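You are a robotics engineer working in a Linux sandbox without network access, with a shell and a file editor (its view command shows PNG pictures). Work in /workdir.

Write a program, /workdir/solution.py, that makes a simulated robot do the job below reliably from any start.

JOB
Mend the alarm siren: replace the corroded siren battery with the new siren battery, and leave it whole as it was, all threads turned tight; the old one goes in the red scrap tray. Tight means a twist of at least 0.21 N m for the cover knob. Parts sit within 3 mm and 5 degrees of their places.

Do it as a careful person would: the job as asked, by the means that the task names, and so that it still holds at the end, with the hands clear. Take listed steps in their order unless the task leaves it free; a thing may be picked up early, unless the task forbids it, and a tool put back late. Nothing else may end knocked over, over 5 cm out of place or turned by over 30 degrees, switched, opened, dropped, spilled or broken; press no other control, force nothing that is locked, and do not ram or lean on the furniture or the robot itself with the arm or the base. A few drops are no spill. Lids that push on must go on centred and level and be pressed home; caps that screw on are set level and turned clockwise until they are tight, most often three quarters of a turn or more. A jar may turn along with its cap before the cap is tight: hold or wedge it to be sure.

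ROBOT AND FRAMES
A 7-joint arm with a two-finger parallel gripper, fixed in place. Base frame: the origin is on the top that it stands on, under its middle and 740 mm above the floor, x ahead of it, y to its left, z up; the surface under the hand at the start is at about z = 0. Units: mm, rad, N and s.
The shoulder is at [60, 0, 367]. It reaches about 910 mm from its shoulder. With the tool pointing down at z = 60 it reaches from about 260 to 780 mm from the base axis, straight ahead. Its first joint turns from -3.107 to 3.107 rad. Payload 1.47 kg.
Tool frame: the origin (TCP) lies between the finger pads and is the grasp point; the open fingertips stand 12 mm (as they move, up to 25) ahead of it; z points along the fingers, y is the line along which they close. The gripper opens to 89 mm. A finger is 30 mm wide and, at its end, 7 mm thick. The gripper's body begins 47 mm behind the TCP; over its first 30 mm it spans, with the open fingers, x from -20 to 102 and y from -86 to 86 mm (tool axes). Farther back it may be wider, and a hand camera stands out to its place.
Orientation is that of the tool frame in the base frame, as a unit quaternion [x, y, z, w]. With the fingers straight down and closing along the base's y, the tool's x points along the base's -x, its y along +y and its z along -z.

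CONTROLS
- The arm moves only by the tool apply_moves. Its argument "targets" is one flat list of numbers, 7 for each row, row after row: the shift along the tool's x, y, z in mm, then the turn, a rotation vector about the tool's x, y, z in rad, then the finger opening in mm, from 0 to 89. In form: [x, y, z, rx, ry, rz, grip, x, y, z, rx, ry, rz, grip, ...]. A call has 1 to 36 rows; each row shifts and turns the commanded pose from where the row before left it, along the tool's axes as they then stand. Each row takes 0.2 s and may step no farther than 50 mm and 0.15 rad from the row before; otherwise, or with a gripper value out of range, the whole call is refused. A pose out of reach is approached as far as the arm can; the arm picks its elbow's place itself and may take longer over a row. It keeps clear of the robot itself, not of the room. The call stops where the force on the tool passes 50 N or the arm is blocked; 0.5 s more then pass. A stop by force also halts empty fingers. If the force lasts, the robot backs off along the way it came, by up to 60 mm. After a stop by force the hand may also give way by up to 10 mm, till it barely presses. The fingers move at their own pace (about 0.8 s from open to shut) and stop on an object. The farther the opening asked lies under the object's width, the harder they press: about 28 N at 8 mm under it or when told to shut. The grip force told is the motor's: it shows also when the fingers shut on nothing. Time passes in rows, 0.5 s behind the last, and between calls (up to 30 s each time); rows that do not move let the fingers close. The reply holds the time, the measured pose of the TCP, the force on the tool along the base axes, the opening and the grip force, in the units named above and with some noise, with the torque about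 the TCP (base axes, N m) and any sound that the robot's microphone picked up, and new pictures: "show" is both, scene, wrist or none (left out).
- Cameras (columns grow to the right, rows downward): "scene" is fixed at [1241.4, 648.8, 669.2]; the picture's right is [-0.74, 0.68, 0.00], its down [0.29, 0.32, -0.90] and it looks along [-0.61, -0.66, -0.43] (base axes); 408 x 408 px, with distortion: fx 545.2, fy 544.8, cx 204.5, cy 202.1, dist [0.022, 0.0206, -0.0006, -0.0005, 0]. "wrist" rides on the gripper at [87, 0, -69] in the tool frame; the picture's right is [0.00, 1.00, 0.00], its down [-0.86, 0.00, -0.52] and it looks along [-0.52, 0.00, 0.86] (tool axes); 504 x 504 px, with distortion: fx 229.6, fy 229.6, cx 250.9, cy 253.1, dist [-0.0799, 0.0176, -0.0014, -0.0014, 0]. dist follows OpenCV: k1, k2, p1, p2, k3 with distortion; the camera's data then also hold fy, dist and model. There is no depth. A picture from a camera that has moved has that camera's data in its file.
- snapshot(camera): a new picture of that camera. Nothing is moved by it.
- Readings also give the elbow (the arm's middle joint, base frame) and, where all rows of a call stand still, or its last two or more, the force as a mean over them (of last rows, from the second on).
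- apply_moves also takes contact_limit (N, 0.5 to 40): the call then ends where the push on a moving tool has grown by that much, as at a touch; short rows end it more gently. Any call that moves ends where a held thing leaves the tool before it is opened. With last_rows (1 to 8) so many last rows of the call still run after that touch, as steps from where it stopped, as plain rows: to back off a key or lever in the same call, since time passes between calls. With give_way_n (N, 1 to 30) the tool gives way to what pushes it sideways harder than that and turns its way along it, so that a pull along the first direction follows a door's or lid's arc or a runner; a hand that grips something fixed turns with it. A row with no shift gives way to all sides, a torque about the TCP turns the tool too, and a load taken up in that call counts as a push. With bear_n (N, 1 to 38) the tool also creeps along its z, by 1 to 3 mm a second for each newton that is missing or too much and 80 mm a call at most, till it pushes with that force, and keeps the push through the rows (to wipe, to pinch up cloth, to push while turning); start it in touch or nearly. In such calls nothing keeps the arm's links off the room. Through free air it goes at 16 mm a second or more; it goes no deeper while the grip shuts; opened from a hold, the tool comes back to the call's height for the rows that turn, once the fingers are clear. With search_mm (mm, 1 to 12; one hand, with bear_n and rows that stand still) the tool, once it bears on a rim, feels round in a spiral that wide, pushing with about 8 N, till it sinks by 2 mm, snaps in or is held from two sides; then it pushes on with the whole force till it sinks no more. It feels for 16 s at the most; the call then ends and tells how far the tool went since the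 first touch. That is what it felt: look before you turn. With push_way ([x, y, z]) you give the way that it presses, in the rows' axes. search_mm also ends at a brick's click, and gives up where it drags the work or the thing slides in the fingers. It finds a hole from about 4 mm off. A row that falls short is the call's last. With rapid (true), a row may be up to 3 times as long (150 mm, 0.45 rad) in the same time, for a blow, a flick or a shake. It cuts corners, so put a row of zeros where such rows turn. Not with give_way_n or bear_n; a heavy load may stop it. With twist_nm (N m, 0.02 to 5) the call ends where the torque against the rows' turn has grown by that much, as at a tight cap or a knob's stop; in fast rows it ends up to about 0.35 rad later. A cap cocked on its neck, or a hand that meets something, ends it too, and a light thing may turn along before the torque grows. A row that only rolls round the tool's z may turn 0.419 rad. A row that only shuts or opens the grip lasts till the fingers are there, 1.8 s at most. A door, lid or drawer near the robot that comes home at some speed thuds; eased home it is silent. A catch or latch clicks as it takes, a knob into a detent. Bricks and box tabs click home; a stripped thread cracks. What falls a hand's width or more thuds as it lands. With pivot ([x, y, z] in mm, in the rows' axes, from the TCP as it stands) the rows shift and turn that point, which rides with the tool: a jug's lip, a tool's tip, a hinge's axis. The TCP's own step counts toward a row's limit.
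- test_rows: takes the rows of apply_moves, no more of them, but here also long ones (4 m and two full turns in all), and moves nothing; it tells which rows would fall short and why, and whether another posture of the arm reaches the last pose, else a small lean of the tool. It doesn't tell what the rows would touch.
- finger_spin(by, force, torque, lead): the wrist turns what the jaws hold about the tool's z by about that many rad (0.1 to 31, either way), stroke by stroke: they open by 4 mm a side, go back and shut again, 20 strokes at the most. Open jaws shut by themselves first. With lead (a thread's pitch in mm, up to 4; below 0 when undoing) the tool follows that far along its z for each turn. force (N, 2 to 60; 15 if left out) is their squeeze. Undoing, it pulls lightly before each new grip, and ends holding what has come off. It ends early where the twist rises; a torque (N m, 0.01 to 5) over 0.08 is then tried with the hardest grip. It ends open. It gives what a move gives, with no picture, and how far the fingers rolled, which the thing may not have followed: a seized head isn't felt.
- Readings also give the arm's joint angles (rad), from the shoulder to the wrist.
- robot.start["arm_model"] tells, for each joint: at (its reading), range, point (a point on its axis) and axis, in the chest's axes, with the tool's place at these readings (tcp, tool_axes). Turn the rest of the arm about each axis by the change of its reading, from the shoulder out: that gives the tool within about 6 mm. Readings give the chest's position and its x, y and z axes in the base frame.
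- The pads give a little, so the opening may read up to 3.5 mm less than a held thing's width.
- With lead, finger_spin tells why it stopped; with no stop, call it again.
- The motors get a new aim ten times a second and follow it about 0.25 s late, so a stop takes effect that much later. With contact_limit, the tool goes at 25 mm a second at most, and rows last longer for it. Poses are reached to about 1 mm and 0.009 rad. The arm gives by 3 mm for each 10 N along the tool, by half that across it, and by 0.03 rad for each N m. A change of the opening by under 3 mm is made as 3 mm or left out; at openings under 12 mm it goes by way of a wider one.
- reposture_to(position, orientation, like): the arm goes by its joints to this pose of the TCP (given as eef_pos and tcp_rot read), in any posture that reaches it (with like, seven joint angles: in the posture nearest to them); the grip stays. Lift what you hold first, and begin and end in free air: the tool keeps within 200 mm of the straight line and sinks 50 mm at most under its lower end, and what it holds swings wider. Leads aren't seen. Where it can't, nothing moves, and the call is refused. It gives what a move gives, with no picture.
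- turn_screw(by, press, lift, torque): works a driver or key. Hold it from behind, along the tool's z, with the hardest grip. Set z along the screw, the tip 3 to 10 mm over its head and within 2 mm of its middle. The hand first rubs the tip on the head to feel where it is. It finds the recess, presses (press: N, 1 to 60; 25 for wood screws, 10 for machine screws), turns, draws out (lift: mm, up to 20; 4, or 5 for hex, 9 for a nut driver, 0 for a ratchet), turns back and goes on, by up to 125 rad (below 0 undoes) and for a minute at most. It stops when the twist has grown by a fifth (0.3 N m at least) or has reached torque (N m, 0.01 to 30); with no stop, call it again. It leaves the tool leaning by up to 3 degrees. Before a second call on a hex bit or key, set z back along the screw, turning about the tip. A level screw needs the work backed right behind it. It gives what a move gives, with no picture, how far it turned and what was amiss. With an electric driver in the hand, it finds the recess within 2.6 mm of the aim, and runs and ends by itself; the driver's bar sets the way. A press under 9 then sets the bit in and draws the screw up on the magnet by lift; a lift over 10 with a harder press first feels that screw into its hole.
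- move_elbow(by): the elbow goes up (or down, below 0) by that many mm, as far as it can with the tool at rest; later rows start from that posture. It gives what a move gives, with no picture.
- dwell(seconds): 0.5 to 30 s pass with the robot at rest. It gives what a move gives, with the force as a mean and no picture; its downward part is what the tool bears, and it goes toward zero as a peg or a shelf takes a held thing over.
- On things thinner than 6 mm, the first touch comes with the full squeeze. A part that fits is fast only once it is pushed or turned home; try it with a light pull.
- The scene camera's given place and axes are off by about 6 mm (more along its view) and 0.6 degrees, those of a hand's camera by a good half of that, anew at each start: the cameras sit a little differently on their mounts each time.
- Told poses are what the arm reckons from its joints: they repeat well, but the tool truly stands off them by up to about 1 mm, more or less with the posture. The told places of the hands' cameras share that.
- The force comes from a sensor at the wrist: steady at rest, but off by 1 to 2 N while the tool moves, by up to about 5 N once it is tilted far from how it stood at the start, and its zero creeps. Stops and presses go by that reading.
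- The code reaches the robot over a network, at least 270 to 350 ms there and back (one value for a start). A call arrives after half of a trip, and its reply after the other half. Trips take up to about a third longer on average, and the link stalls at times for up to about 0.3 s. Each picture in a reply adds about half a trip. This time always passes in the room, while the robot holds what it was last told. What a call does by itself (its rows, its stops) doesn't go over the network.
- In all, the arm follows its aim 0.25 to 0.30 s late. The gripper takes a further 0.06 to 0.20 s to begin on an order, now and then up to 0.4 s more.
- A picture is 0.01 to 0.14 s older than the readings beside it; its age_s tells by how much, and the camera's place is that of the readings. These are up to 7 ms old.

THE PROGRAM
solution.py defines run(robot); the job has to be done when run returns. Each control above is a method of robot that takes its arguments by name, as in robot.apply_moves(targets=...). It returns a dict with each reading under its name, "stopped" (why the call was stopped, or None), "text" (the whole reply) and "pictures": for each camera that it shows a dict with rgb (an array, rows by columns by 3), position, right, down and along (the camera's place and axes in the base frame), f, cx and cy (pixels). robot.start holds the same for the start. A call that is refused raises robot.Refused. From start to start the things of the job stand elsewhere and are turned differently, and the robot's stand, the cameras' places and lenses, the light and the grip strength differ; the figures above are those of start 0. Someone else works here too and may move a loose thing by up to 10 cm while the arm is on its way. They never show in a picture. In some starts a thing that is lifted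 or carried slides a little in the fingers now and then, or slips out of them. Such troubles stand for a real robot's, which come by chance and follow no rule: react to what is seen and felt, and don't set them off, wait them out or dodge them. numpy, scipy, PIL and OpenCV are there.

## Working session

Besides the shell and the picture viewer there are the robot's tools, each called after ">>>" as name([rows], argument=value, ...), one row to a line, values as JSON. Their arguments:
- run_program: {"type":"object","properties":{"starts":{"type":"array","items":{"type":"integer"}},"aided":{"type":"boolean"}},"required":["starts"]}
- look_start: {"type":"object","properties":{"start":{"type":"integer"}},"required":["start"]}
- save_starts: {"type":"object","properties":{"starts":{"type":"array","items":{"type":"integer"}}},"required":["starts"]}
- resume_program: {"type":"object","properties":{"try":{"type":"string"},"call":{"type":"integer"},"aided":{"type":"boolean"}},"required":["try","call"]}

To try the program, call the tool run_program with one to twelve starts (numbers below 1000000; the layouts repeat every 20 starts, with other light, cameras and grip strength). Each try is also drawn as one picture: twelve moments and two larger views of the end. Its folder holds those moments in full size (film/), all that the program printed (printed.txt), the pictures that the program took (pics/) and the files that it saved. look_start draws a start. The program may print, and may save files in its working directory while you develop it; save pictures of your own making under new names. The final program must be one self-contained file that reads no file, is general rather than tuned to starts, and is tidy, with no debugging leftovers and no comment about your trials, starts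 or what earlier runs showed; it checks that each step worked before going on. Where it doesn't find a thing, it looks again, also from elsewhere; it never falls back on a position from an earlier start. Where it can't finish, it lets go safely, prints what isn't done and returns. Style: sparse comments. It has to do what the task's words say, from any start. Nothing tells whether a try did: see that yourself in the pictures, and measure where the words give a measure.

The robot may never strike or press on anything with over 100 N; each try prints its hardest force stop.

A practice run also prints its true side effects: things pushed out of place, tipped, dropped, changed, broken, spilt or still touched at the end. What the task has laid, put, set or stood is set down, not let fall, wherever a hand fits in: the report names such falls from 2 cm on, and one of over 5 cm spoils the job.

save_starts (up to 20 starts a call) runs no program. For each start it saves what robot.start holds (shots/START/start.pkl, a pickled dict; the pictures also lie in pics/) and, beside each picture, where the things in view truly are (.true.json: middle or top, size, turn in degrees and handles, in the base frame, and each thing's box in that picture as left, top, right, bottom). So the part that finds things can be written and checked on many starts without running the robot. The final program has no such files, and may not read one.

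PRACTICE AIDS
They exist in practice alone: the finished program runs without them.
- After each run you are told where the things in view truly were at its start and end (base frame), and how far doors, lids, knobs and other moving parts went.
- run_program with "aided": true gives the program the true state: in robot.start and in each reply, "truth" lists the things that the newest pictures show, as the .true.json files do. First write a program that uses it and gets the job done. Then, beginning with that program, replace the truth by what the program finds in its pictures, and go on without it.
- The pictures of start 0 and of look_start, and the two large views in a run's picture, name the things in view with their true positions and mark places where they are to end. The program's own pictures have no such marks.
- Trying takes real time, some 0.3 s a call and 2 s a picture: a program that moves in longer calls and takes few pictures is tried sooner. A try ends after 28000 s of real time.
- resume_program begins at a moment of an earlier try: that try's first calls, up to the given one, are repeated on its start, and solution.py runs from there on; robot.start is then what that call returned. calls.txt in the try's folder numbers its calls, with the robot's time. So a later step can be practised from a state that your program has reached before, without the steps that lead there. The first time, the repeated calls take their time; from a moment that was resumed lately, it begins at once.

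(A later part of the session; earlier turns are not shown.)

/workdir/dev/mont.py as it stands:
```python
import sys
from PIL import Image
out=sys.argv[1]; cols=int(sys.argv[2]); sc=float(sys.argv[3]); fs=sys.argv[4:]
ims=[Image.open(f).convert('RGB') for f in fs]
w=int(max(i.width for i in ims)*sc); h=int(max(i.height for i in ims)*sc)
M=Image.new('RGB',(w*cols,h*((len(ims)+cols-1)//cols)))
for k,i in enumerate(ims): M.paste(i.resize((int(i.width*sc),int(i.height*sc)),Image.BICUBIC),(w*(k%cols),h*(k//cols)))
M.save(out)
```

>>> run_program(starts=[0], aided=true)

```text
start 0: the program crashed; ended at 113 s after 49 calls; force stops 0; side effects: none; picture: runs/004_start0/film.png
truly, at the start (base frame, mm): new siren battery middle [597.0, -183.0, 22.0], turned -51.0 degrees; siren cover middle [400.0, -210.0, 59.0], turned 180.0 degrees; cover knob middle [338.0, -210.0, 85.0], turned 180.0 degrees; scrap top [740.0, -210.0, 4.0], turned 180.0 degrees; leaflet middle [343.0, -475.0, 133.0], turned -164.0 degrees
truly, at the end (base frame, mm): new siren battery middle [597.0, -183.0, 22.0], turned -51.0 degrees; siren cover middle [400.0, -210.0, 59.0], turned 180.0 degrees; cover knob middle [338.0, -210.0, 86.0], turned -179.0 degrees; scrap top [740.0, -210.0, 4.0], turned 180.0 degrees; leaflet middle [343.0, -475.0, 133.0], turned -164.0 degrees; red scrap tray middle [740.0, -210.0, 15.0], turned 180.0 degrees
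  150.3] yaw 0.2 z [-0.002, 0.002, -1.0] F [0.1 0.1 0.1] T [-0.02, 0.02, 0.01] w 50.4 0.0 j7 -0.653 None
 t 75.1 p [ 337.7 -210.5  102.7] yaw -0.3 z [0.004, -0.002, -1.0] F [-0.3  0.3  0.1] T [-0.05, -0.05, 0.0] w 50.4 0.1 j7 -0.63 None
time_s: 112.2
eef_pos: [338.2, -210.1, 103.3]
tcp_rot: [1.0, 0.003, 0.004, 0.004]
force: [-0.1, 0.3, 0.2]
mean force: [0.03, 0.32, 0.13]
torque: [-0.05, -0.01, 0.01]
gripper_width: 47.5
finger_force: 0.1
joint angles: [-1.025, 0.14, 0.346, 2.693, -0.155, 0.311, -0.541]
elbow: [122.1, -67.0, 649.8]
chest position: [-0.1, 0.1, 366.9]
chest axes: [[1.0, 0.0, 0.0], [0.0, 1.0, 0.0], [0.0, 0.0, 1.0]]
fingers rolled: -6.301
strokes: 4
{'stopped': None, 'time_s': 112.2, 'eef_pos': [338.2, -210.1, 103.3], 'tcp_rot': [1.0, 0.003, 0.004, 0.004], 'force': [-0.1, 0.3, 0.2], 'mean force': [0.03, 0.32, 0.13], 'torque': [-0.05, -0.01, 0.01], 'gripper_width': 47.5, 'finger_force': 0.1, 'joint angles': [-1.025, 0.14, 0.346, 2.693, -0.155, 0.311, -0.541], 'elbow': [122.1, -67.0, 649.8], 'chest position': [-0.1, 0.1, 366.9], 'chest axes': [[1.0, 0.0, 0.0], [0.0, 1.0, 0.0], [0.0, 0.0, 1.0]], 'fingers rolled': -6.301, 'strokes': 4, 'truth': [{'name': 'new siren battery', 'centre': [597.0, -183.0, 22.0], 'size': [30.0, 62.0, 44.0], 'yaw': -51.0, 'tilt': 0, 'foot_top_z': [0.0, 44.0]}, {'name': 'siren cover', 'centre': [400.0, -210.0, 59.0], 'size': [190.0, 120.0, 86.0], 'yaw': 180.0, 'tilt': 0, 'foot_top_z': [16.0, 102.0]}, {'name': 'cover knob', 'centre': [338.0, -210.0, 86.0], 'size': [32.0, 32.0, 18.0], 'yaw': -179.0, 'tilt': 0, 'foot_top_z': [77.0, 94.0]}, {'name': 'scrap', 'top': [740.0, -210.0, 4.0], 'size': [114.0, 144.0], 'yaw': 180.0}, {'name': 'leaflet', 'centre': [343.0, -475.0, 133.0], 'size': [420.0, 193.0, 265.0], 'yaw': -164.0, 'tilt': 0, 'foot_top_z':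 [0.0, 265.0]}, {'name': 'red scrap tray', 'centre': [740.0, -210.0, 15.0], 'size': [120.0, 150.0, 30.0], 'yaw': 180.0, 'tilt': 0, 'foot_top_z': [0.0, 30.0]}]}
Traceback (most recent call last):
  File "solution.py", line 85, in run
    a.take(robot.snapshot(camera='wrist')); print(a.last['text'])
    ~~~~~~^^^^^^^^^^^^^^^^^^^^^^^^^^^^^^^^
  File "solution.py", line 21, in take
    s.p = np.array(rep['eef_pos'], float)
                   ~~~^^^^^^^^^^^
KeyError: 'eef_pos'
```

```bash
cd /workdir; cat $(ls -d runs/* | tail -1)/printed.txt | cut -c1-900
```

```text
 t 5.3 p [449.9 -39.4 250.3] yaw 0.3 z [-0.0, 0.006, -1.0] F [ 0.4 -0.3  0.6] T [0.05, 0.06, 0.0] w 88.8 0.0 j7 -0.161 None
 t 7.2 p [450.2 -41.7  60.1] yaw -0.5 z [-0.004, -0.006, -1.0] F [ 0.  -0.2  0.1] T [0.02, 0.0, 0.0] w 88.8 0.0 j7 0.147 None
zero t 8.3 p [450.1 -41.7  60. ] yaw -0.3 z [-0.002, -0.006, -1.0] F [0.1 0.  0.1] T [-0.01, 0.01, 0.0] w 88.8 0.1 j7 0.147 None
zero t 9.3 p [450.1 -41.7  60. ] yaw -0.3 z [-0.002, -0.006, -1.0] F [ 0.2 -0.2  0.2] T [0.02, 0.01, 0.0] w 88.8 0.1 j7 0.147 None
zero t 10.4 p [450.1 -41.7  60. ] yaw -0.3 z [-0.002, -0.006, -1.0] F [ 0.2 -0.3  0.1] T [0.04, 0.03, 0.0] w 88.8 0.1 j7 0.147 None
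x+.5 t 11.5 p [450.1 -41.7  60. ] yaw -0.3 z [-0.002, -0.006, -1.0] F [ 0.3 -0.2  0. ] T [0.02, 0.05, 0.0] w 88.8 0.1 j7 0.147 None
x+.5 t 12.6 p [451.5 -41.4  60. ] yaw -0.3 z [-0.002, -0.006, -1.0] F [-0.1 -0.1  0.1] T [0.02, -0.02, 0.0] w 88.8 0.0 j7 0.147 None
x+.5 t 13.6 p [451.4 -41.5  60. ] yaw -0.3 z [-0.002, -0.006, -1.0] F [ 0.  -0.2  0.2] T [0.03, 0.0, 0.0] w 88.8 0.1 j7 0.147 None
x+.5 t 14.7 p [452.4 -42.3  59.9] yaw -0.3 z [-0.002, -0.006, -1.0] F [-0.3 -0.3  0. ] T [0.03, -0.04, 0.0] w 88.8 0.1 j7 0.145 None
x-.5 t 15.8 p [451.3 -41.5  59.6] yaw -0.3 z [-0.002, -0.006, -1.0] F [ 0.  -0.2 -0.1] T [0.01, 0.0, 0.0] w 88.8 0.1 j7 0.147 None
x-.5 t 16.8 p [451.5 -41.6  59.7] yaw -0.3 z [-0.002, -0.006, -1.0] F [ 0.  -0.4 -0.1] T [0.04, 0.0, -0.01] w 88.8 0.0 j7 0.147 None
x-.5 t 17.9 p [451.5 -41.6  59.7] yaw -0.3 z [-0.002, -0.006, -1.0] F [ 0.1 -0.3 -0.2] T [0.03, 0.01, 0.0] w 88.8 0.0 j7 0.147 None
x-.5 t 18.9 p [450.  -41.7  59.9] yaw -0.3 z [-0.002, -0.006, -1.0] F [0.3 0.2 0.3] T [-0.04, 0.05, -0.01] w 88.8 0.1 j7 0.147 None
ry t 20.0 p [450.1 -41.6  59.9] yaw -0.3 z [-0.002, -0.006, -1.0] F [0.1 0.2 0.1] T [-0.04, 0.02, -0.01] w 88.8 0.1 j7 0.147 None
ry t 21.1 p [450.1 -41.7  60. ] yaw -0.3 z [0.01, -0.006, -1.0] F [-0.3  0.5  0.2] T [-0.07, -0.04, 0.0] w 88.8 0.1 j7 0.15 None
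ry t 22.1 p [450.3 -41.8  60. ] yaw -0.3 z [0.01, -0.006, -1.0] F [ 0.2  0.3 -0.2] T [-0.05, 0.03, 0.0] w 88.8 0.0 j7 0.15 None
y+20 t 23.2 p [449.9 -61.6  59.5] yaw -0.3 z [0.01, -0.006, -1.0] F [0.  0.3 0.7] T [-0.05, 0.0, 0.01] w 88.8 0.1 j7 0.094 None
y+20 t 24.3 p [450.3 -81.6  59.8] yaw -0.3 z [0.01, -0.006, -1.0] F [0.2 0.  0.1] T [-0.01, 0.02, 0.0] w 88.8 0.0 j7 0.038 None
y-20 t 25.4 p [450.3 -62.   59.9] yaw -0.5 z [0.01, -0.008, -1.0] F [ 0.  -0.1  0.2] T [0.01, -0.01, 0.02] w 88.8 0.1 j7 0.094 None
y-20 t 26.4 p [450.1 -42.3  59.7] yaw -0.5 z [0.01, -0.008, -1.0] F [0.  0.2 0.2] T [-0.02, -0.01, 0.0] w 88.8 0.0 j7 0.145 None
 t 28.1 p [450.  -39.6  31.9] yaw 0.1 z [0.004, -0.002, -1.0] F [0.2 0.  0.4] T [0.0, 0.02, 0.01] w 88.8 0.1 j7 0.171 None
touch89 t 31.4 p [450.4 -39.1  12.4] yaw 0.1 z [0.004, 0.0, -1.0] F [0.5 0.1 0.6] T [-0.01, 0.03, -0.01] w 88.8 0.0 j7 0.19 stopped in row 12: the force on the tool changed by as much as was asked; the commanded pose now lies on the row's line, as far along as the tool got
time_s: 31.4
zero t 32.9 p [450.1 -39.   12.4] yaw 0.1 z [0.004, 0.0, -1.0] F [0.  0.1 0.4] T [0.0, 0.0, 0.0] w 88.8 0.0 j7 0.19 None
 t 33.9 p [450.  -40.7  32.2] yaw 0.1 z [-0.002, 0.006, -1.0] F [0.2 0.2 0.2] T [-0.03, 0.03, 0.0] w 88.8 0.1 j7 0.155 None
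 t 35.8 p [450.2 -39.8  31.7] yaw -0.2 z [-0.002, -0.006, -1.0] F [0.  0.3 0. ] T [-0.05, 0.0, 0.01] w 60.0 0.1 j7 0.18 None
touch60 t 38.0 p [450.2 -39.9  21.3] yaw -0.2 z [-0.002, -0.004, -1.0] F [-0.4 -0.2  1. ] T [0.02, -0.04, 0.03] w 60.0 0.2 j7 0.188 stopped in row 7: the force on the tool changed by as much as was asked; the commanded pose now lies on the row's line, as far along as the tool got
time_s: 38.0
zero t 39.5 p [450.2 -39.8  21.4] yaw -0.2 z [-0.004, -0.004, -1.0] F [-0.4 -0.1  0.5] T [0.0, -0.03, 0.02] w 60.0 0.1 j7 0.188 None
 t 40.6 p [449.8 -39.7  31.8] yaw 0.3 z [0.004, 0.002, -1.0] F [0.2 0.  0.1] T [0.0, 0.03, 0.01] w 60.0 0.0 j7 0.164 None
 t 42.5 p [449.8 -40.1  31.7] yaw -0.2 z [0.004, 0.002, -1.0] F [-0.1  0.   0. ] T [-0.01, 0.0, 0.01] w 46.1 0.0 j7 0.169 None
touch46 t 44.6 p [450.5 -40.7  23.4] yaw -0.2 z [0.004, 0.002, -1.0] F [-0.1  0.   0.4] T [-0.04, -0.01, 0.01] w 46.1 0.1 j7 0.176 stopped in row 6: the force on the tool changed by as much as was asked; the commanded pose now lies on the row's line, as far along as the tool got
time_s: 44.6
zero t 46.0 p [450.4 -40.5  23.5] yaw -0.2 z [0.004, 0.002, -1.0] F [-0.1  0.2  0.3] T [-0.05, -0.02, 0.01] w 46.1 0.1 j7 0.176 None
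 t 47.2 p [449.7 -40.1  32.6] yaw 0.2 z [-0.008, -0.0, -1.0] F [ 0.3 -0.7  0.1] T [0.08, 0.04, 0.0] w 46.1 0.1 j7 0.161 None
 t 49.0 p [450.  -40.1  31.4] yaw -0.3 z [-0.0, -0.006, -1.0] F [ 0.  -0.2  0.2] T [0.01, 0.0, 0.01] w 31.9 0.1 j7 0.178 None
touch32 t 50.9 p [450.1 -39.6  24.8] yaw -0.3 z [0.006, 0.002, -1.0] F [-0.3  0.5  0.5] T [-0.07, -0.03, 0.01] w 31.9 0.0 j7 0.178 stopped in row 5: the force on the tool changed by as much as was asked; the commanded pose now lies on the row's line, as far along as the tool got
time_s: 50.9
zero t 52.5 p [450.  -39.6  24.8] yaw -0.3 z [0.006, 0.002, -1.0] F [0.  0.3 0.3] T [-0.05, 0.01, 0.01] w 31.9 0.0 j7 0.178 None
 t 53.5 p [449.9 -40.   32.4] yaw 0.2 z [0.0, -0.006, -1.0] F [-0.1 -0.3  0.1] T [0.05, -0.02, 0.0] w 31.9 0.1 j7 0.169 None
 t 55.4 p [450.1 -40.1  32.1] yaw 0.2 z [-0.008, 0.002, -1.0] F [ 0.1 -0.1  0. ] T [0.01, 0.01, 0.01] w 14.9 0.0 j7 0.157 None
touch15 t 57.3 p [450.2 -40.6  25.5] yaw 0.2 z [-0.002, 0.008, -1.0] F [-0.1  0.2  0.7] T [-0.04, 0.05, 0.0] w 14.9 0.1 j7 0.155 stopped in row 5: the force on the tool changed by as much as was asked; the commanded pose now lies on the row's line, as far along as the tool got
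time_s: 57.3
zero t 58.7 p [450.3 -40.6  25.5] yaw 0.2 z [-0.002, 0.008, -1.0] F [ 0.  -0.2  0.4] T [-0.01, 0.01, 0.0] w 14.9 0.4 j7 0.155 None
 t 59.8 p [450.1 -38.9  32.3] yaw -0.3 z [-0.002, -0.006, -1.0] F [0.  0.2 0.1] T [-0.03, 0.0, 0.01] w 14.9 0.1 j7 0.176 None
 t 61.7 p [450.  -40.4  32. ] yaw 0.2 z [0.004, 0.002, -1.0] F [-0.1  0.1  0.3] T [-0.01, -0.02, 0.01] w 0.0 22.5 j7 0.159 None
touch0 t 63.7 p [449.3 -40.3  24.6] yaw 0.2 z [0.004, 0.002, -1.0] F [ 0.2 -0.1  0.3] T [-0.01, 0.0, 0.01] w 0.0 22.4 j7 0.168 stopped in row 6: the force on the tool changed by as much as was asked; the commanded pose now lies on the row's line, as far along as the tool got
time_s: 63.7
zero t 65.2 p [449.3 -40.3  24.6] yaw 0.2 z [0.004, 0.002, -1.0] F [-0.1  0.1  0.4] T [-0.02, -0.01, 0.01] w 0.0 22.3 j7 0.168 None
 t 66.3 p [450.9 -40.5  32.4] yaw -0.3 z [-0.002, -0.006, -1.0] F [-0.3  0.1  0.1] T [-0.01, -0.05, 0.01] w 0.0 22.8 j7 0.173 None
 t 68.9 p [449.6 -41.5 199.4] yaw 0.2 z [-0.002, 0.004, -1.0] F [ 0.3 -0.1  0.3] T [0.01, 0.05, 0.01] w 50.4 0.0 j7 -0.136 None
 t 71.6 p [ 338.7 -208.5  150.3] yaw 0.2 z [-0.002, 0.002, -1.0] F [0.1 0.1 0.1] T [-0.02, 0.02, 0.01] w 50.4 0.0 j7 -0.653 None
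 t 75.1 p [ 337.7 -210.5  102.7] yaw -0.3 z [0.004, -0.002, -1.0] F [-0.3  0.3  0.1] T [-0.05, -0.05, 0.0] w 50.4 0.1 j7 -0.63 None
time_s: 112.2
eef_pos: [338.2, -210.1, 103.3]
tcp_rot: [1.0, 0.003, 0.004, 0.004]
force: [-0.1, 0.3, 0.2]
mean force: [0.03, 0.32, 0.13]
torque: [-0.05, -0.01, 0.01]
gripper_width: 47.5
finger_force: 0.1
joint angles: [-1.025, 0.14, 0.346, 2.693, -0.155, 0.311, -0.541]
elbow: [122.1, -67.0, 649.8]
chest position: [-0.1, 0.1, 366.9]
chest axes: [[1.0, 0.0, 0.0], [0.0, 1.0, 0.0], [0.0, 0.0, 1.0]]
fingers rolled: -6.301
strokes: 4
{'stopped': None, 'time_s': 112.2, 'eef_pos': [338.2, -210.1, 103.3], 'tcp_rot': [1.0, 0.003, 0.004, 0.004], 'force': [-0.1, 0.3, 0.2], 'mean force': [0.03, 0.32, 0.13], 'torque': [-0.05, -0.01, 0.01], 'gripper_width': 47.5, 'finger_force': 0.1, 'joint angles': [-1.025, 0.14, 0.346, 2.693, -0.155, 0.311, -0.541], 'elbow': [122.1, -67.0, 649.8], 'chest position': [-0.1, 0.1, 366.9], 'chest axes': [[1.0, 0.0, 0.0], [0.0, 1.0, 0.0], [0.0, 0.0, 1.0]], 'fingers rolled': -6.301, 'strokes': 4, 'truth': [{'name': 'new siren battery', 'centre': [597.0, -183.0, 22.0], 'size': [30.0, 62.0, 44.0], 'yaw': -51.0, 'tilt': 0, 'foot_top_z': [0.0, 44.0]}, {'name': 'siren cover', 'centre': [400.0, -210.0, 59.0], 'size': [190.0, 120.0, 86.0], 'yaw': 180.0, 'tilt': 0, 'foot_top_z': [16.0, 102.0]}, {'name': 'cover knob', 'centre': [338.0, -210.0, 86.0], 'size': [32.0, 32.0, 18.0], 'yaw': -179.0, 'tilt': 0, 'f
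Traceback (most recent call last):
  File "solution.py", line 85, in run
    a.take(robot.snapshot(camera='wrist')); print(a.last['text'])
    ~~~~~~^^^^^^^^^^^^^^^^^^^^^^^^^^^^^^^^
  File "solution.py", line 21, in take
    s.p = np.array(rep['eef_pos'], float)
                   ~~~^^^^^^^^^^^
KeyError: 'eef_pos'
```

```bash
cd /workdir; cat > dev/lib1.py <<'E'
import math, pickle
import numpy as np
from scipy.spatial.transform import Rotation as Rot
np.set_printoptions(precision=2, suppress=True, linewidth=200)
d = math.radians

def down(yaw, tilt=0.0):
    c, s = math.cos(yaw), math.sin(yaw)
    R = np.array([[c, s, 0], [s, -c, 0], [0, 0, -1.0]])
    return R @ Rot.from_rotvec([0, tilt, 0]).as_matrix()

def wrap(a):
    return (a + math.pi) % (2 * math.pi) - math.pi

class Arm:
    def __init__(s, robot):
        s.r = robot; s.log = []; s.grip = None
        s.take(robot.start); s.sync()
        s.grip = 89.0 if s.w > 85 else (max(0, s.w - 8) if s.last['finger_force'] > 3 else s.w)
    def sync(s):
        s.cp, s.cR = s.p.copy(), s.R.copy()
    def take(s, rep, tag=''):
        s.last = rep
        s.p = np.array(rep['eef_pos'], float)
        s.R = Rot.from_quat(rep['tcp_rot']).as_matrix()
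        s.w = rep['gripper_width']; s.F = np.array(rep['force'])
        s.yaw = math.atan2(s.R[1, 0], s.R[0, 0])
        s.log.append((tag, rep))
        return rep
    def truth(s, name):
        for tag, r in s.log[::-1]:
            for t in r.get('truth', []):
                if t['name'] == name: return t
    def say(s, tag=''):
        r = s.last
        print(tag, 't', r['time_s'], 'p', s.p, 'yaw %.1f' % math.degrees(s.yaw), 'z', s.R[:2, 2].round(3).tolist(), 'F', s.F, 'T', r['torque'], 'w', s.w, r['finger_force'], 'j7', r['joint angles'][6], (r['stopped'] or '')[:90], {k: v for k, v in r.items() if k not in KNOWN} or '')
    def go(s, p=None, yaw=None, tilt=0.0, grip=None, step=45.0, show=None, tag='', hold=0, dz=0, **kw):
        p = s.cp.copy() if p is None else np.array(p, float)
        p[2] += dz
        cyaw = math.atan2(s.cR[1, 0], s.cR[0, 0])
        yaw = cyaw if yaw is None else yaw
        if grip is not None: s.grip = grip
        ph0 = math.atan2(s.p[1], s.p[0] - 60); ph1 = math.atan2(p[1], p[0] - 60)
        j7 = s.last['joint angles'][6]
        dy = wrap(yaw - cyaw)
        j = j7 + wrap(ph1 - ph0) - dy
        if j > 3.2: dy += 2 * math.pi
        if j < -3.2: dy -= 2 * math.pi
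        res0 = Rot.from_matrix(down(cyaw).T @ s.cR).as_rotvec(); res1 = np.array([0, tilt, 0])
        n = max(1, math.ceil(np.linalg.norm(p - s.cp) / step), math.ceil((abs(dy) + np.linalg.norm(res1 - res0)) / 0.14))
        rows = []; pp, RR = s.cp, s.cR
        for i in range(1, n + 1):
            f = i / n
            q = s.cp + f * (p - s.cp); Q = down(cyaw + f * dy) @ Rot.from_rotvec(res0 + f * (res1 - res0)).as_matrix()
            rows.append([*(RR.T @ (q - pp)), *Rot.from_matrix(RR.T @ Q).as_rotvec(), s.grip]); pp, RR = q, Q
        rows += [[0] * 6 + [s.grip]] * hold
        p0 = s.cp
        while rows:
            part, rows = rows[:36], rows[36:]
            a = dict(kw)
            if show and not rows: a['show'] = show
            s.take(s.r.apply_moves(targets=[float(x) for r in part for x in r], **a), tag)
            if s.last['stopped']: break
        s.cp, s.cR = pp, RR
        if s.last['stopped'] or 'bear_n' in kw:
            u = (p - p0) / max(1e-6, np.linalg.norm(p - p0))
            s.cp = p0 + u * ((s.p - p0) @ u)
            if np.linalg.norm(s.cp - s.p) > 1.5 or abs(dy) > 0.02: s.sync()
        s.say(tag)
        return s.last
    def fingers(s, g, show=None, tag=''):
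        s.grip = g
        a = {'show': show} if show else {}
        s.take(s.r.apply_moves(targets=[0, 0, 0, 0, 0, 0, g], **a), tag); s.say(tag)
    def spin(s, **kw):
        s.take(s.r.finger_spin(**kw), 'spin'); s.sync(); s.say('spin')
        s.grip = max(0, s.w - 8) if s.last['finger_force'] > 3 else s.w
        print('   ', s.last['text'].split('chest axes')[1].split('\n', 1)[-1])
    def dump(s):
        pickle.dump(s.log, open('log.pkl', 'wb'))
KNOWN = {'stopped', 'text', 'time_s', 'eef_pos', 'tcp_rot', 'force', 'torque', 'gripper_width', 'finger_force', 'joint angles', 'elbow', 'chest position', 'chest axes', 'pictures', 'truth', 'arm_model', "joints allow a turn about the tool's z of", 'mean force'}
E
cat > dev/e3.py <<'E'
def run(robot):
    a = Arm(robot)
    a.go([338, -210, 250], d(0), grip=50)
    a.go([338, -210, 130], d(0))
    a.go([338, -210, 103], d(0), contact_limit=5)
    for i in range(3):
        a.spin(by=-28, force=20, lead=-1.0)
        if a.last['finger_force'] > 3: break
    a.go(hold=2, show='both'); print(a.truth('cover knob'))
    a.go(dz=25, step=5, show='both'); print(a.truth('cover knob'))
    a.dump()
E
cat dev/lib1.py dev/e3.py > solution.py
```

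```text
(no output)
```

>>> run_program(starts=[0], aided=true)

```text
start 0: the program ran to its end; ended at 200 s after 8 calls; force stops 0; side effects: sr knob is still touched; picture: runs/005_start0/film.png
truly, at the start (base frame, mm): new siren battery middle [597.0, -183.0, 22.0], turned -51.0 degrees; siren cover middle [400.0, -210.0, 59.0], turned 180.0 degrees; cover knob middle [338.0, -210.0, 85.0], turned 180.0 degrees; scrap top [740.0, -210.0, 4.0], turned 180.0 degrees; leaflet middle [343.0, -475.0, 133.0], turned -164.0 degrees
truly, at the end (base frame, mm): new siren battery middle [597.0, -183.0, 22.0], turned -51.0 degrees; siren cover middle [400.0, -210.0, 59.0], turned 180.0 degrees; cover knob middle [337.0, -211.0, 121.0], turned -60.0 degrees; scrap top [740.0, -210.0, 4.0], turned 180.0 degrees; leaflet middle [343.0, -475.0, 133.0], turned -164.0 degrees; red scrap tray middle [740.0, -210.0, 15.0], turned 180.0 degrees
 t 5.5 p [ 337.9 -209.6  250.8] yaw 0.1 z [0.0, 0.0] F [ 0.5 -0.1  0.3] T [0.0, 0.09, 0.0] w 49.9 0.0 j7 -0.616  
 t 7.1 p [ 338.  -209.5  130.3] yaw 0.0 z [-0.002, -0.0] F [0.1 0.  0.4] T [0.0, 0.01, 0.0] w 49.9 0.1 j7 -0.651  
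 t 9.1 p [ 338.8 -210.   103.7] yaw 0.0 z [0.0, 0.0] F [ 0.2 -0.2  0.1] T [0.0, 0.03, 0.01] w 49.9 0.0 j7 -0.677  
spin t 75.7 p [ 338.1 -210.1  105.2] yaw 120.3 z [-0.006, -0.006] F [-0.2 -0.1  0.4] T [0.02, -0.03, 0.01] w 47.5 0.0 j7 -2.707  {'fingers rolled': -14.661, 'strokes': 6}
    fingers rolled: -14.661
strokes: 6
spin t 150.7 p [ 338.  -210.4  107.1] yaw 120.1 z [0.015, 0.003] F [ 0.   0.2 -0.1] T [-0.03, 0.0, 0.01] w 47.5 0.1 j7 -2.768  {'fingers rolled': -15.708, 'strokes': 6}
    fingers rolled: -15.708
strokes: 6
spin t 195.7 p [ 338.  -210.4  113.5] yaw 120.3 z [0.003, 0.005] F [-0.1  0.   0. ] T [0.0, -0.02, 0.0] w 31.9 27.7 j7 -2.761 it has come off its thread and is still held {'fingers rolled': -9.425, 'strokes': 4}
    fingers rolled: -9.425
strokes: 4
stopped: it has come off its thread and is still held
 t 197.2 p [ 338.1 -210.5  113.5] yaw 120.3 z [0.003, 0.005] F [-0.2 -0.1  0.2] T [0.02, -0.04, 0.0] w 31.9 27.4 j7 -2.761  
{'name': 'cover knob', 'centre': [338.0, -210.0, 96.0], 'size': [32.0, 32.0, 18.0], 'yaw': -60.0, 'tilt': 1, 'foot_top_z': [87.0, 106.0]}
 t 199.4 p [ 337.3 -210.7  138.5] yaw 120.3 z [-0.003, -0.001] F [0.  0.2 0. ] T [-0.04, -0.02, 0.01] w 31.9 28.3 j7 -2.744  
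{'name': 'cover knob', 'centre': [337.0, -210.0, 121.0], 'size': [32.0, 32.0, 18.0], 'yaw': -60.0, 'tilt': 1, 'foot_top_z': [112.0, 130.0]}
```

```bash
cd /workdir; R=$(ls -d runs/* | tail -1); cat $R/printed.txt | cut -c1-400; ls $R/pics
```

```text
 t 5.5 p [ 337.9 -209.6  250.8] yaw 0.1 z [0.0, 0.0] F [ 0.5 -0.1  0.3] T [0.0, 0.09, 0.0] w 49.9 0.0 j7 -0.616  
 t 7.1 p [ 338.  -209.5  130.3] yaw 0.0 z [-0.002, -0.0] F [0.1 0.  0.4] T [0.0, 0.01, 0.0] w 49.9 0.1 j7 -0.651  
 t 9.1 p [ 338.8 -210.   103.7] yaw 0.0 z [0.0, 0.0] F [ 0.2 -0.2  0.1] T [0.0, 0.03, 0.01] w 49.9 0.0 j7 -0.677  
spin t 75.7 p [ 338.1 -210.1  105.2] yaw 120.3 z [-0.006, -0.006] F [-0.2 -0.1  0.4] T [0.02, -0.03, 0.01] w 47.5 0.0 j7 -2.707  {'fingers rolled': -14.661, 'strokes': 6}
    fingers rolled: -14.661
strokes: 6
spin t 150.7 p [ 338.  -210.4  107.1] yaw 120.1 z [0.015, 0.003] F [ 0.   0.2 -0.1] T [-0.03, 0.0, 0.01] w 47.5 0.1 j7 -2.768  {'fingers rolled': -15.708, 'strokes': 6}
    fingers rolled: -15.708
strokes: 6
spin t 195.7 p [ 338.  -210.4  113.5] yaw 120.3 z [0.003, 0.005] F [-0.1  0.   0. ] T [0.0, -0.02, 0.0] w 31.9 27.7 j7 -2.761 it has come off its thread and is still held {'fingers rolled': -9.425, 'strokes': 4}
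    fingers rolled: -9.425
strokes: 4
stopped: it has come off its thread and is still held
 t 197.2 p [ 338.1 -210.5  113.5] yaw 120.3 z [0.003, 0.005] F [-0.2 -0.1  0.2] T [0.02, -0.04, 0.0] w 31.9 27.4 j7 -2.761  
{'name': 'cover knob', 'centre': [338.0, -210.0, 96.0], 'size': [32.0, 32.0, 18.0], 'yaw': -60.0, 'tilt': 1, 'foot_top_z': [87.0, 106.0]}
 t 199.4 p [ 337.3 -210.7  138.5] yaw 120.3 z [-0.003, -0.001] F [0.  0.2 0. ] T [-0.04, -0.02, 0.01] w 31.9 28.3 j7 -2.744  
{'name': 'cover knob', 'centre': [337.0, -210.0, 121.0], 'size': [32.0, 32.0, 18.0], 'yaw': -60.0, 'tilt': 1, 'foot_top_z': [112.0, 130.0]}
000_scene.json
000_scene.png
000_wrist.json
000_wrist.png
011_scene.json
011_scene.png
011_wrist.json
011_wrist.png
012_scene.json
012_scene.png
012_wrist.json
012_wrist.png
```

```bash
cd /workdir; cat > dev/e4.py <<'E'
def run(robot):
    a = Arm(robot)
    a.go([338, -210, 170])
    a.go([310, -60, 170], d(0), show='wrist')
    a.go([310, -60, 40], d(0))
    a.go([310, -60, 15], step=3, contact_limit=3, tag='setknob')
    a.fingers(50)
    a.go(dz=30, show='wrist'); print(a.truth('cover knob'))
    a.go([310, -60, 170], grip=75)
    a.go([400, -210, 170], d(0))
    a.go([400, -210, 102], d(0), contact_limit=5, show='wrist')
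    a.fingers(0, show='wrist')
    for i in range(4):
        a.go(dz=3, step=2, hold=2, tag='lift')
    a.go(dz=75, step=10, show='both', hold=2); print(a.truth('siren cover'))
    a.go([450, -20, 190], step=25)
    a.go([450, -20, 100], step=25)
    a.go([450, -20, 70], step=3, contact_limit=4, tag='setcover')
    a.fingers(75)
    a.go(dz=110, show='both'); print(a.truth('siren cover'))
    a.go([370, -210, 170], d(0), grip=89, show='both')
    a.go([420, -210, 110], d(0), show='wrist')
    a.go([450, -210, 110], d(-90), show='wrist')
    a.go([450, -210, 110], d(-160), show='wrist')
    a.go([450, -210, 110], d(90), show='wrist')
    for t in a.last['truth']: print(t)
    a.dump()
E
cat dev/lib1.py dev/e4.py > solution.py
```

```text
(no output)
```

>>> resume_program(try="005_start0", call=8, aided=true)

```text
start 0: the program ran to its end; ended at 262 s after 25 calls; force stops 0; side effects: none; picture: runs/006_start0/film.png
truly, at the start (base frame, mm): new siren battery middle [597.0, -183.0, 22.0], turned -51.0 degrees; siren cover middle [400.0, -210.0, 59.0], turned 180.0 degrees; cover knob middle [338.0, -210.0, 85.0], turned 180.0 degrees; scrap top [740.0, -210.0, 4.0], turned 180.0 degrees; leaflet middle [343.0, -475.0, 133.0], turned -164.0 degrees
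truly, at the end (base frame, mm): new siren battery middle [597.0, -183.0, 22.0], turned -51.0 degrees; siren cover middle [449.0, -20.0, 43.0], turned -180.0 degrees; cover knob middle [311.0, -60.0, 9.0], turned 180.0 degrees; corroded siren battery middle [455.0, -212.0, 38.0], turned 180.0 degrees; scrap top [740.0, -210.0, 4.0], turned 180.0 degrees; leaflet middle [343.0, -475.0, 133.0], turned -164.0 degrees; red scrap tray middle [740.0, -210.0, 15.0], turned 180.0 degrees
] yaw 0.3 z [0.002, 0.004] F [ 0.1  0.  -2.2] T [0.0, 0.0, 0.02] w 43.9 28.0 j7 -0.101  
 t 237.5 p [450.6 -19.4 100.7] yaw 0.3 z [0.002, 0.004] F [-0.2  0.  -2.2] T [0.01, -0.03, 0.01] w 43.9 27.8 j7 0.309  
setcover t 239.7 p [450.3 -20.3  86.3] yaw 0.3 z [0.002, 0.004] F [ 0.   0.  -1.7] T [0.0, -0.01, 0.01] w 43.9 27.6 j7 0.358 stopped in row 7: the force on the tool changed by as much as was asked; the commanded pos {'stopped in row 7': "the force on the tool changed by as much as was asked; the commanded pose now lies on the row's line, as far along as the tool got"}
 t 241.2 p [450.4 -20.3  86.4] yaw 0.2 z [0.002, 0.004] F [-0.2  0.   0.3] T [0.0, -0.03, 0.02] w 74.4 0.1 j7 0.358  
 t 242.7 p [449.3 -19.5 195.7] yaw 0.3 z [0.002, 0.004] F [0.1 0.3 0.3] T [-0.05, 0.02, 0.01] w 74.4 0.0 j7 -0.133  
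{'name': 'siren cover', 'centre': [449.0, -20.0, 43.0], 'size': [190.0, 120.0, 86.0], 'yaw': -180.0, 'tilt': 0, 'foot_top_z': [0.0, 86.0]}
 t 245.7 p [ 370.7 -209.3  169.1] yaw 0.3 z [0.002, 0.004] F [-0.4 -0.3  0.2] T [0.03, -0.07, 0.02] w 88.3 0.1 j7 -0.62  
 t 248.1 p [ 419.9 -209.3  109.7] yaw 0.2 z [0.002, 0.004] F [-0.7  0.1  0.3] T [-0.02, -0.11, 0.01] w 88.3 0.0 j7 -0.271  
 t 251.5 p [ 450.4 -209.5  109.2] yaw -90.0 z [0.007, 0.004] F [-0.5 -0.2  0.1] T [0.02, -0.09, 0.02] w 88.3 0.1 j7 1.194  
 t 254.3 p [ 450.1 -210.2  109.6] yaw -160.0 z [0.001, 0.006] F [ 0.1 -0.1  0.1] T [0.01, 0.0, 0.02] w 88.3 0.0 j7 2.279  
 t 261.8 p [ 450.  -209.8  109.8] yaw 90.0 z [0.001, 0.004] F [ 0.1 -0.2  0.2] T [0.03, 0.0, 0.01] w 88.3 0.1 j7 -1.587  
{'name': 'new siren battery', 'centre': [597.0, -183.0, 22.0], 'size': [30.0, 62.0, 44.0], 'yaw': -51.0, 'tilt': 0, 'foot_top_z': [0.0, 44.0]}
{'name': 'siren cover', 'centre': [449.0, -20.0, 43.0], 'size': [190.0, 120.0, 86.0], 'yaw': -180.0, 'tilt': 0, 'foot_top_z': [0.0, 86.0]}
{'name': 'cover knob', 'centre': [311.0, -60.0, 9.0], 'size': [32.0, 32.0, 18.0], 'yaw': 180.0, 'tilt': 0, 'foot_top_z': [0.0, 18.0]}
{'name': 'corroded siren battery', 'centre': [455.0, -212.0, 38.0], 'size': [30.0, 62.0, 44.0], 'yaw': 180.0, 'tilt': 0, 'foot_top_z': [16.0, 60.0]}
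{'name': 'scrap', 'top': [740.0, -210.0, 4.0], 'size': [114.0, 144.0], 'yaw': 180.0}
{'name': 'leaflet', 'centre': [343.0, -475.0, 133.0], 'size': [420.0, 193.0, 265.0], 'yaw': -164.0, 'tilt': 0, 'foot_top_z': [0.0, 265.0]}
{'name': 'red scrap tray', 'centre': [740.0, -210.0, 15.0], 'size': [120.0, 150.0, 30.0], 'yaw': 180.0, 'tilt': 0, 'foot_top_z': [0.0, 30.0]}
```

```bash
cd /workdir; R=$(ls -d runs/* | tail -1); cat $R/printed.txt | cut -c1-300; ls $R/pics/*.png
```

```text
 t 200.8 p [ 338.3 -210.1  170.1] yaw 120.3 z [0.003, 0.005] F [0.  0.  0.4] T [0.0, 0.0, 0.01] w 31.9 27.8 j7 -2.758  
 t 204.7 p [310.2 -60.3 170.3] yaw 0.2 z [0.004, 0.004] F [-0.1  0.2  0.1] T [-0.04, -0.02, 0.01] w 31.9 27.6 j7 -0.515  
 t 206.9 p [311.2 -60.   40.1] yaw 0.3 z [0.006, 0.004] F [-0.2 -0.3 -0.2] T [0.03, -0.03, 0.01] w 31.9 27.5 j7 0.38  
setknob t 209.1 p [310.9 -60.4  26.3] yaw 0.3 z [0.004, 0.004] F [-0.7  0.7 -0.1] T [-0.1, -0.1, 0.01] w 31.9 27.4 j7 0.396 stopped in row 7: the force on the tool changed by as much as was asked; the commanded pos {'stopped in row 7': "the force on the tool changed by as much as was asked; the comm
 t 210.8 p [311.  -60.5  26.2] yaw 0.3 z [0.006, 0.004] F [-0.2  0.3  0.3] T [-0.04, -0.04, 0.01] w 49.7 0.1 j7 0.396  
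 t 211.9 p [310.3 -60.2  56.2] yaw 0.3 z [0.006, 0.002] F [0.3 0.6 0. ] T [-0.09, 0.03, 0.02] w 49.7 0.1 j7 0.302  
{'name': 'cover knob', 'centre': [311.0, -60.0, 9.0], 'size': [32.0, 32.0, 18.0], 'yaw': 180.0, 'tilt': 0, 'foot_top_z': [0.0, 18.0]}
 t 214.0 p [310.  -60.2 170.4] yaw -0.0 z [0.006, 0.002] F [-0.2  0.8  0.2] T [-0.12, -0.05, 0.01] w 74.9 0.0 j7 -0.586  
 t 216.5 p [ 400.9 -208.8  169.9] yaw -0.1 z [0.002, 0.002] F [-0.1  0.1  0.3] T [-0.02, -0.03, 0.01] w 74.9 0.0 j7 -0.511  
 t 220.8 p [ 400.7 -210.4  102. ] yaw 0.3 z [0.002, 0.004] F [-0.3  0.1  0.1] T [-0.01, -0.05, 0.0] w 74.9 0.1 j7 -0.316  
 t 223.2 p [ 400.6 -210.2  101.9] yaw 0.2 z [0.002, 0.004] F [0.5 0.1 0.2] T [-0.08, -0.17, 0.05] w 43.9 27.5 j7 -0.316  
lift t 225.1 p [ 400.8 -210.3  104.5] yaw 0.3 z [0.002, 0.004] F [-0.1  0.2 -2.1] T [-0.04, -0.02, 0.0] w 43.9 27.8 j7 -0.323  
lift t 226.8 p [ 400.7 -210.1  108.1] yaw 0.3 z [-0.0, 0.004] F [ 0.   0.  -2.2] T [0.0, 0.01, 0.0] w 43.9 27.9 j7 -0.335  
lift t 228.5 p [ 401.  -210.2  111.1] yaw 0.2 z [0.002, 0.004] F [ 0.2  0.1 -2.1] T [-0.01, 0.02, 0.01] w 43.9 27.8 j7 -0.344  
lift t 230.1 p [ 401.  -210.3  114.1] yaw 0.3 z [0.002, 0.004] F [ 0.  -0.1 -2. ] T [0.01, 0.0, 0.01] w 43.9 27.8 j7 -0.353  
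 t 233.0 p [ 401.  -210.4  189.6] yaw 0.3 z [0.002, 0.004] F [ 0.1 -0.1 -2.3] T [0.01, 0.01, 0.01] w 43.9 26.8 j7 -0.56  
{'name': 'siren cover', 'centre': [400.0, -210.0, 146.0], 'size': [190.0, 120.0, 86.0], 'yaw': -180.0, 'tilt': 0, 'foot_top_z': [103.0, 190.0]}
 t 235.8 p [449.9 -20.1 190.8] yaw 0.3 z [0.002, 0.004] F [ 0.1  0.  -2.2] T [0.0, 0.0, 0.02] w 43.9 28.0 j7 -0.101  
 t 237.5 p [450.6 -19.4 100.7] yaw 0.3 z [0.002, 0.004] F [-0.2  0.  -2.2] T [0.01, -0.03, 0.01] w 43.9 27.8 j7 0.309  
setcover t 239.7 p [450.3 -20.3  86.3] yaw 0.3 z [0.002, 0.004] F [ 0.   0.  -1.7] T [0.0, -0.01, 0.01] w 43.9 27.6 j7 0.358 stopped in row 7: the force on the tool changed by as much as was asked; the commanded pos {'stopped in row 7': "the force on the tool changed by as much as was asked; the com
 t 241.2 p [450.4 -20.3  86.4] yaw 0.2 z [0.002, 0.004] F [-0.2  0.   0.3] T [0.0, -0.03, 0.02] w 74.4 0.1 j7 0.358  
 t 242.7 p [449.3 -19.5 195.7] yaw 0.3 z [0.002, 0.004] F [0.1 0.3 0.3] T [-0.05, 0.02, 0.01] w 74.4 0.0 j7 -0.133  
{'name': 'siren cover', 'centre': [449.0, -20.0, 43.0], 'size': [190.0, 120.0, 86.0], 'yaw': -180.0, 'tilt': 0, 'foot_top_z': [0.0, 86.0]}
 t 245.7 p [ 370.7 -209.3  169.1] yaw 0.3 z [0.002, 0.004] F [-0.4 -0.3  0.2] T [0.03, -0.07, 0.02] w 88.3 0.1 j7 -0.62  
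 t 248.1 p [ 419.9 -209.3  109.7] yaw 0.2 z [0.002, 0.004] F [-0.7  0.1  0.3] T [-0.02, -0.11, 0.01] w 88.3 0.0 j7 -0.271  
 t 251.5 p [ 450.4 -209.5  109.2] yaw -90.0 z [0.007, 0.004] F [-0.5 -0.2  0.1] T [0.02, -0.09, 0.02] w 88.3 0.1 j7 1.194  
 t 254.3 p [ 450.1 -210.2  109.6] yaw -160.0 z [0.001, 0.006] F [ 0.1 -0.1  0.1] T [0.01, 0.0, 0.02] w 88.3 0.0 j7 2.279  
 t 261.8 p [ 450.  -209.8  109.8] yaw 90.0 z [0.001, 0.004] F [ 0.1 -0.2  0.2] T [0.03, 0.0, 0.01] w 88.3 0.1 j7 -1.587  
{'name': 'new siren battery', 'centre': [597.0, -183.0, 22.0], 'size': [30.0, 62.0, 44.0], 'yaw': -51.0, 'tilt': 0, 'foot_top_z': [0.0, 44.0]}
{'name': 'siren cover', 'centre': [449.0, -20.0, 43.0], 'size': [190.0, 120.0, 86.0], 'yaw': -180.0, 'tilt': 0, 'foot_top_z': [0.0, 86.0]}
{'name': 'cover knob', 'centre': [311.0, -60.0, 9.0], 'size': [32.0, 32.0, 18.0], 'yaw': 180.0, 'tilt': 0, 'foot_top_z': [0.0, 18.0]}
{'name': 'corroded siren battery', 'centre': [455.0, -212.0, 38.0], 'size': [30.0, 62.0, 44.0], 'yaw': 180.0, 'tilt': 0, 'foot_top_z': [16.0, 60.0]}
{'name': 'scrap', 'top': [740.0, -210.0, 4.0], 'size': [114.0, 144.0], 'yaw': 180.0}
{'name': 'leaflet', 'centre': [343.0, -475.0, 133.0], 'size': [420.0, 193.0, 265.0], 'yaw': -164.0, 'tilt': 0, 'foot_top_z': [0.0, 265.0]}
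{'name': 'red scrap tray', 'centre': [740.0, -210.0, 15.0], 'size': [120.0, 150.0, 30.0], 'yaw': 180.0, 'tilt': 0, 'foot_top_z': [0.0, 30.0]}
runs/006_start0/pics/013_scene.png
runs/006_start0/pics/013_wrist.png
runs/006_start0/pics/015_wrist.png
runs/006_start0/pics/020_wrist.png
runs/006_start0/pics/023_wrist.png
runs/006_start0/pics/024_wrist.png
runs/006_start0/pics/030_scene.png
runs/006_start0/pics/030_wrist.png
runs/006_start0/pics/035_scene.png
runs/006_start0/pics/035_wrist.png
runs/006_start0/pics/036_scene.png
runs/006_start0/pics/036_wrist.png
runs/006_start0/pics/037_wrist.png
runs/006_start0/pics/038_wrist.png
runs/006_start0/pics/039_wrist.png
runs/006_start0/pics/040_wrist.png
```

```bash
cd /workdir; P=runs/006_start0/pics; python3 dev/mont.py pics/a.png 3 1.2 $P/036_wrist.png $P/037_wrist.png $P/038_wrist.png $P/039_wrist.png $P/040_wrist.png $P/036_scene.png;  python3 dev/mont.py pics/b.png 4 0.9 $P/013_wrist.png $P/020_wrist.png $P/024_wrist.png $P/030_wrist.png
```

```text
(no output)
```

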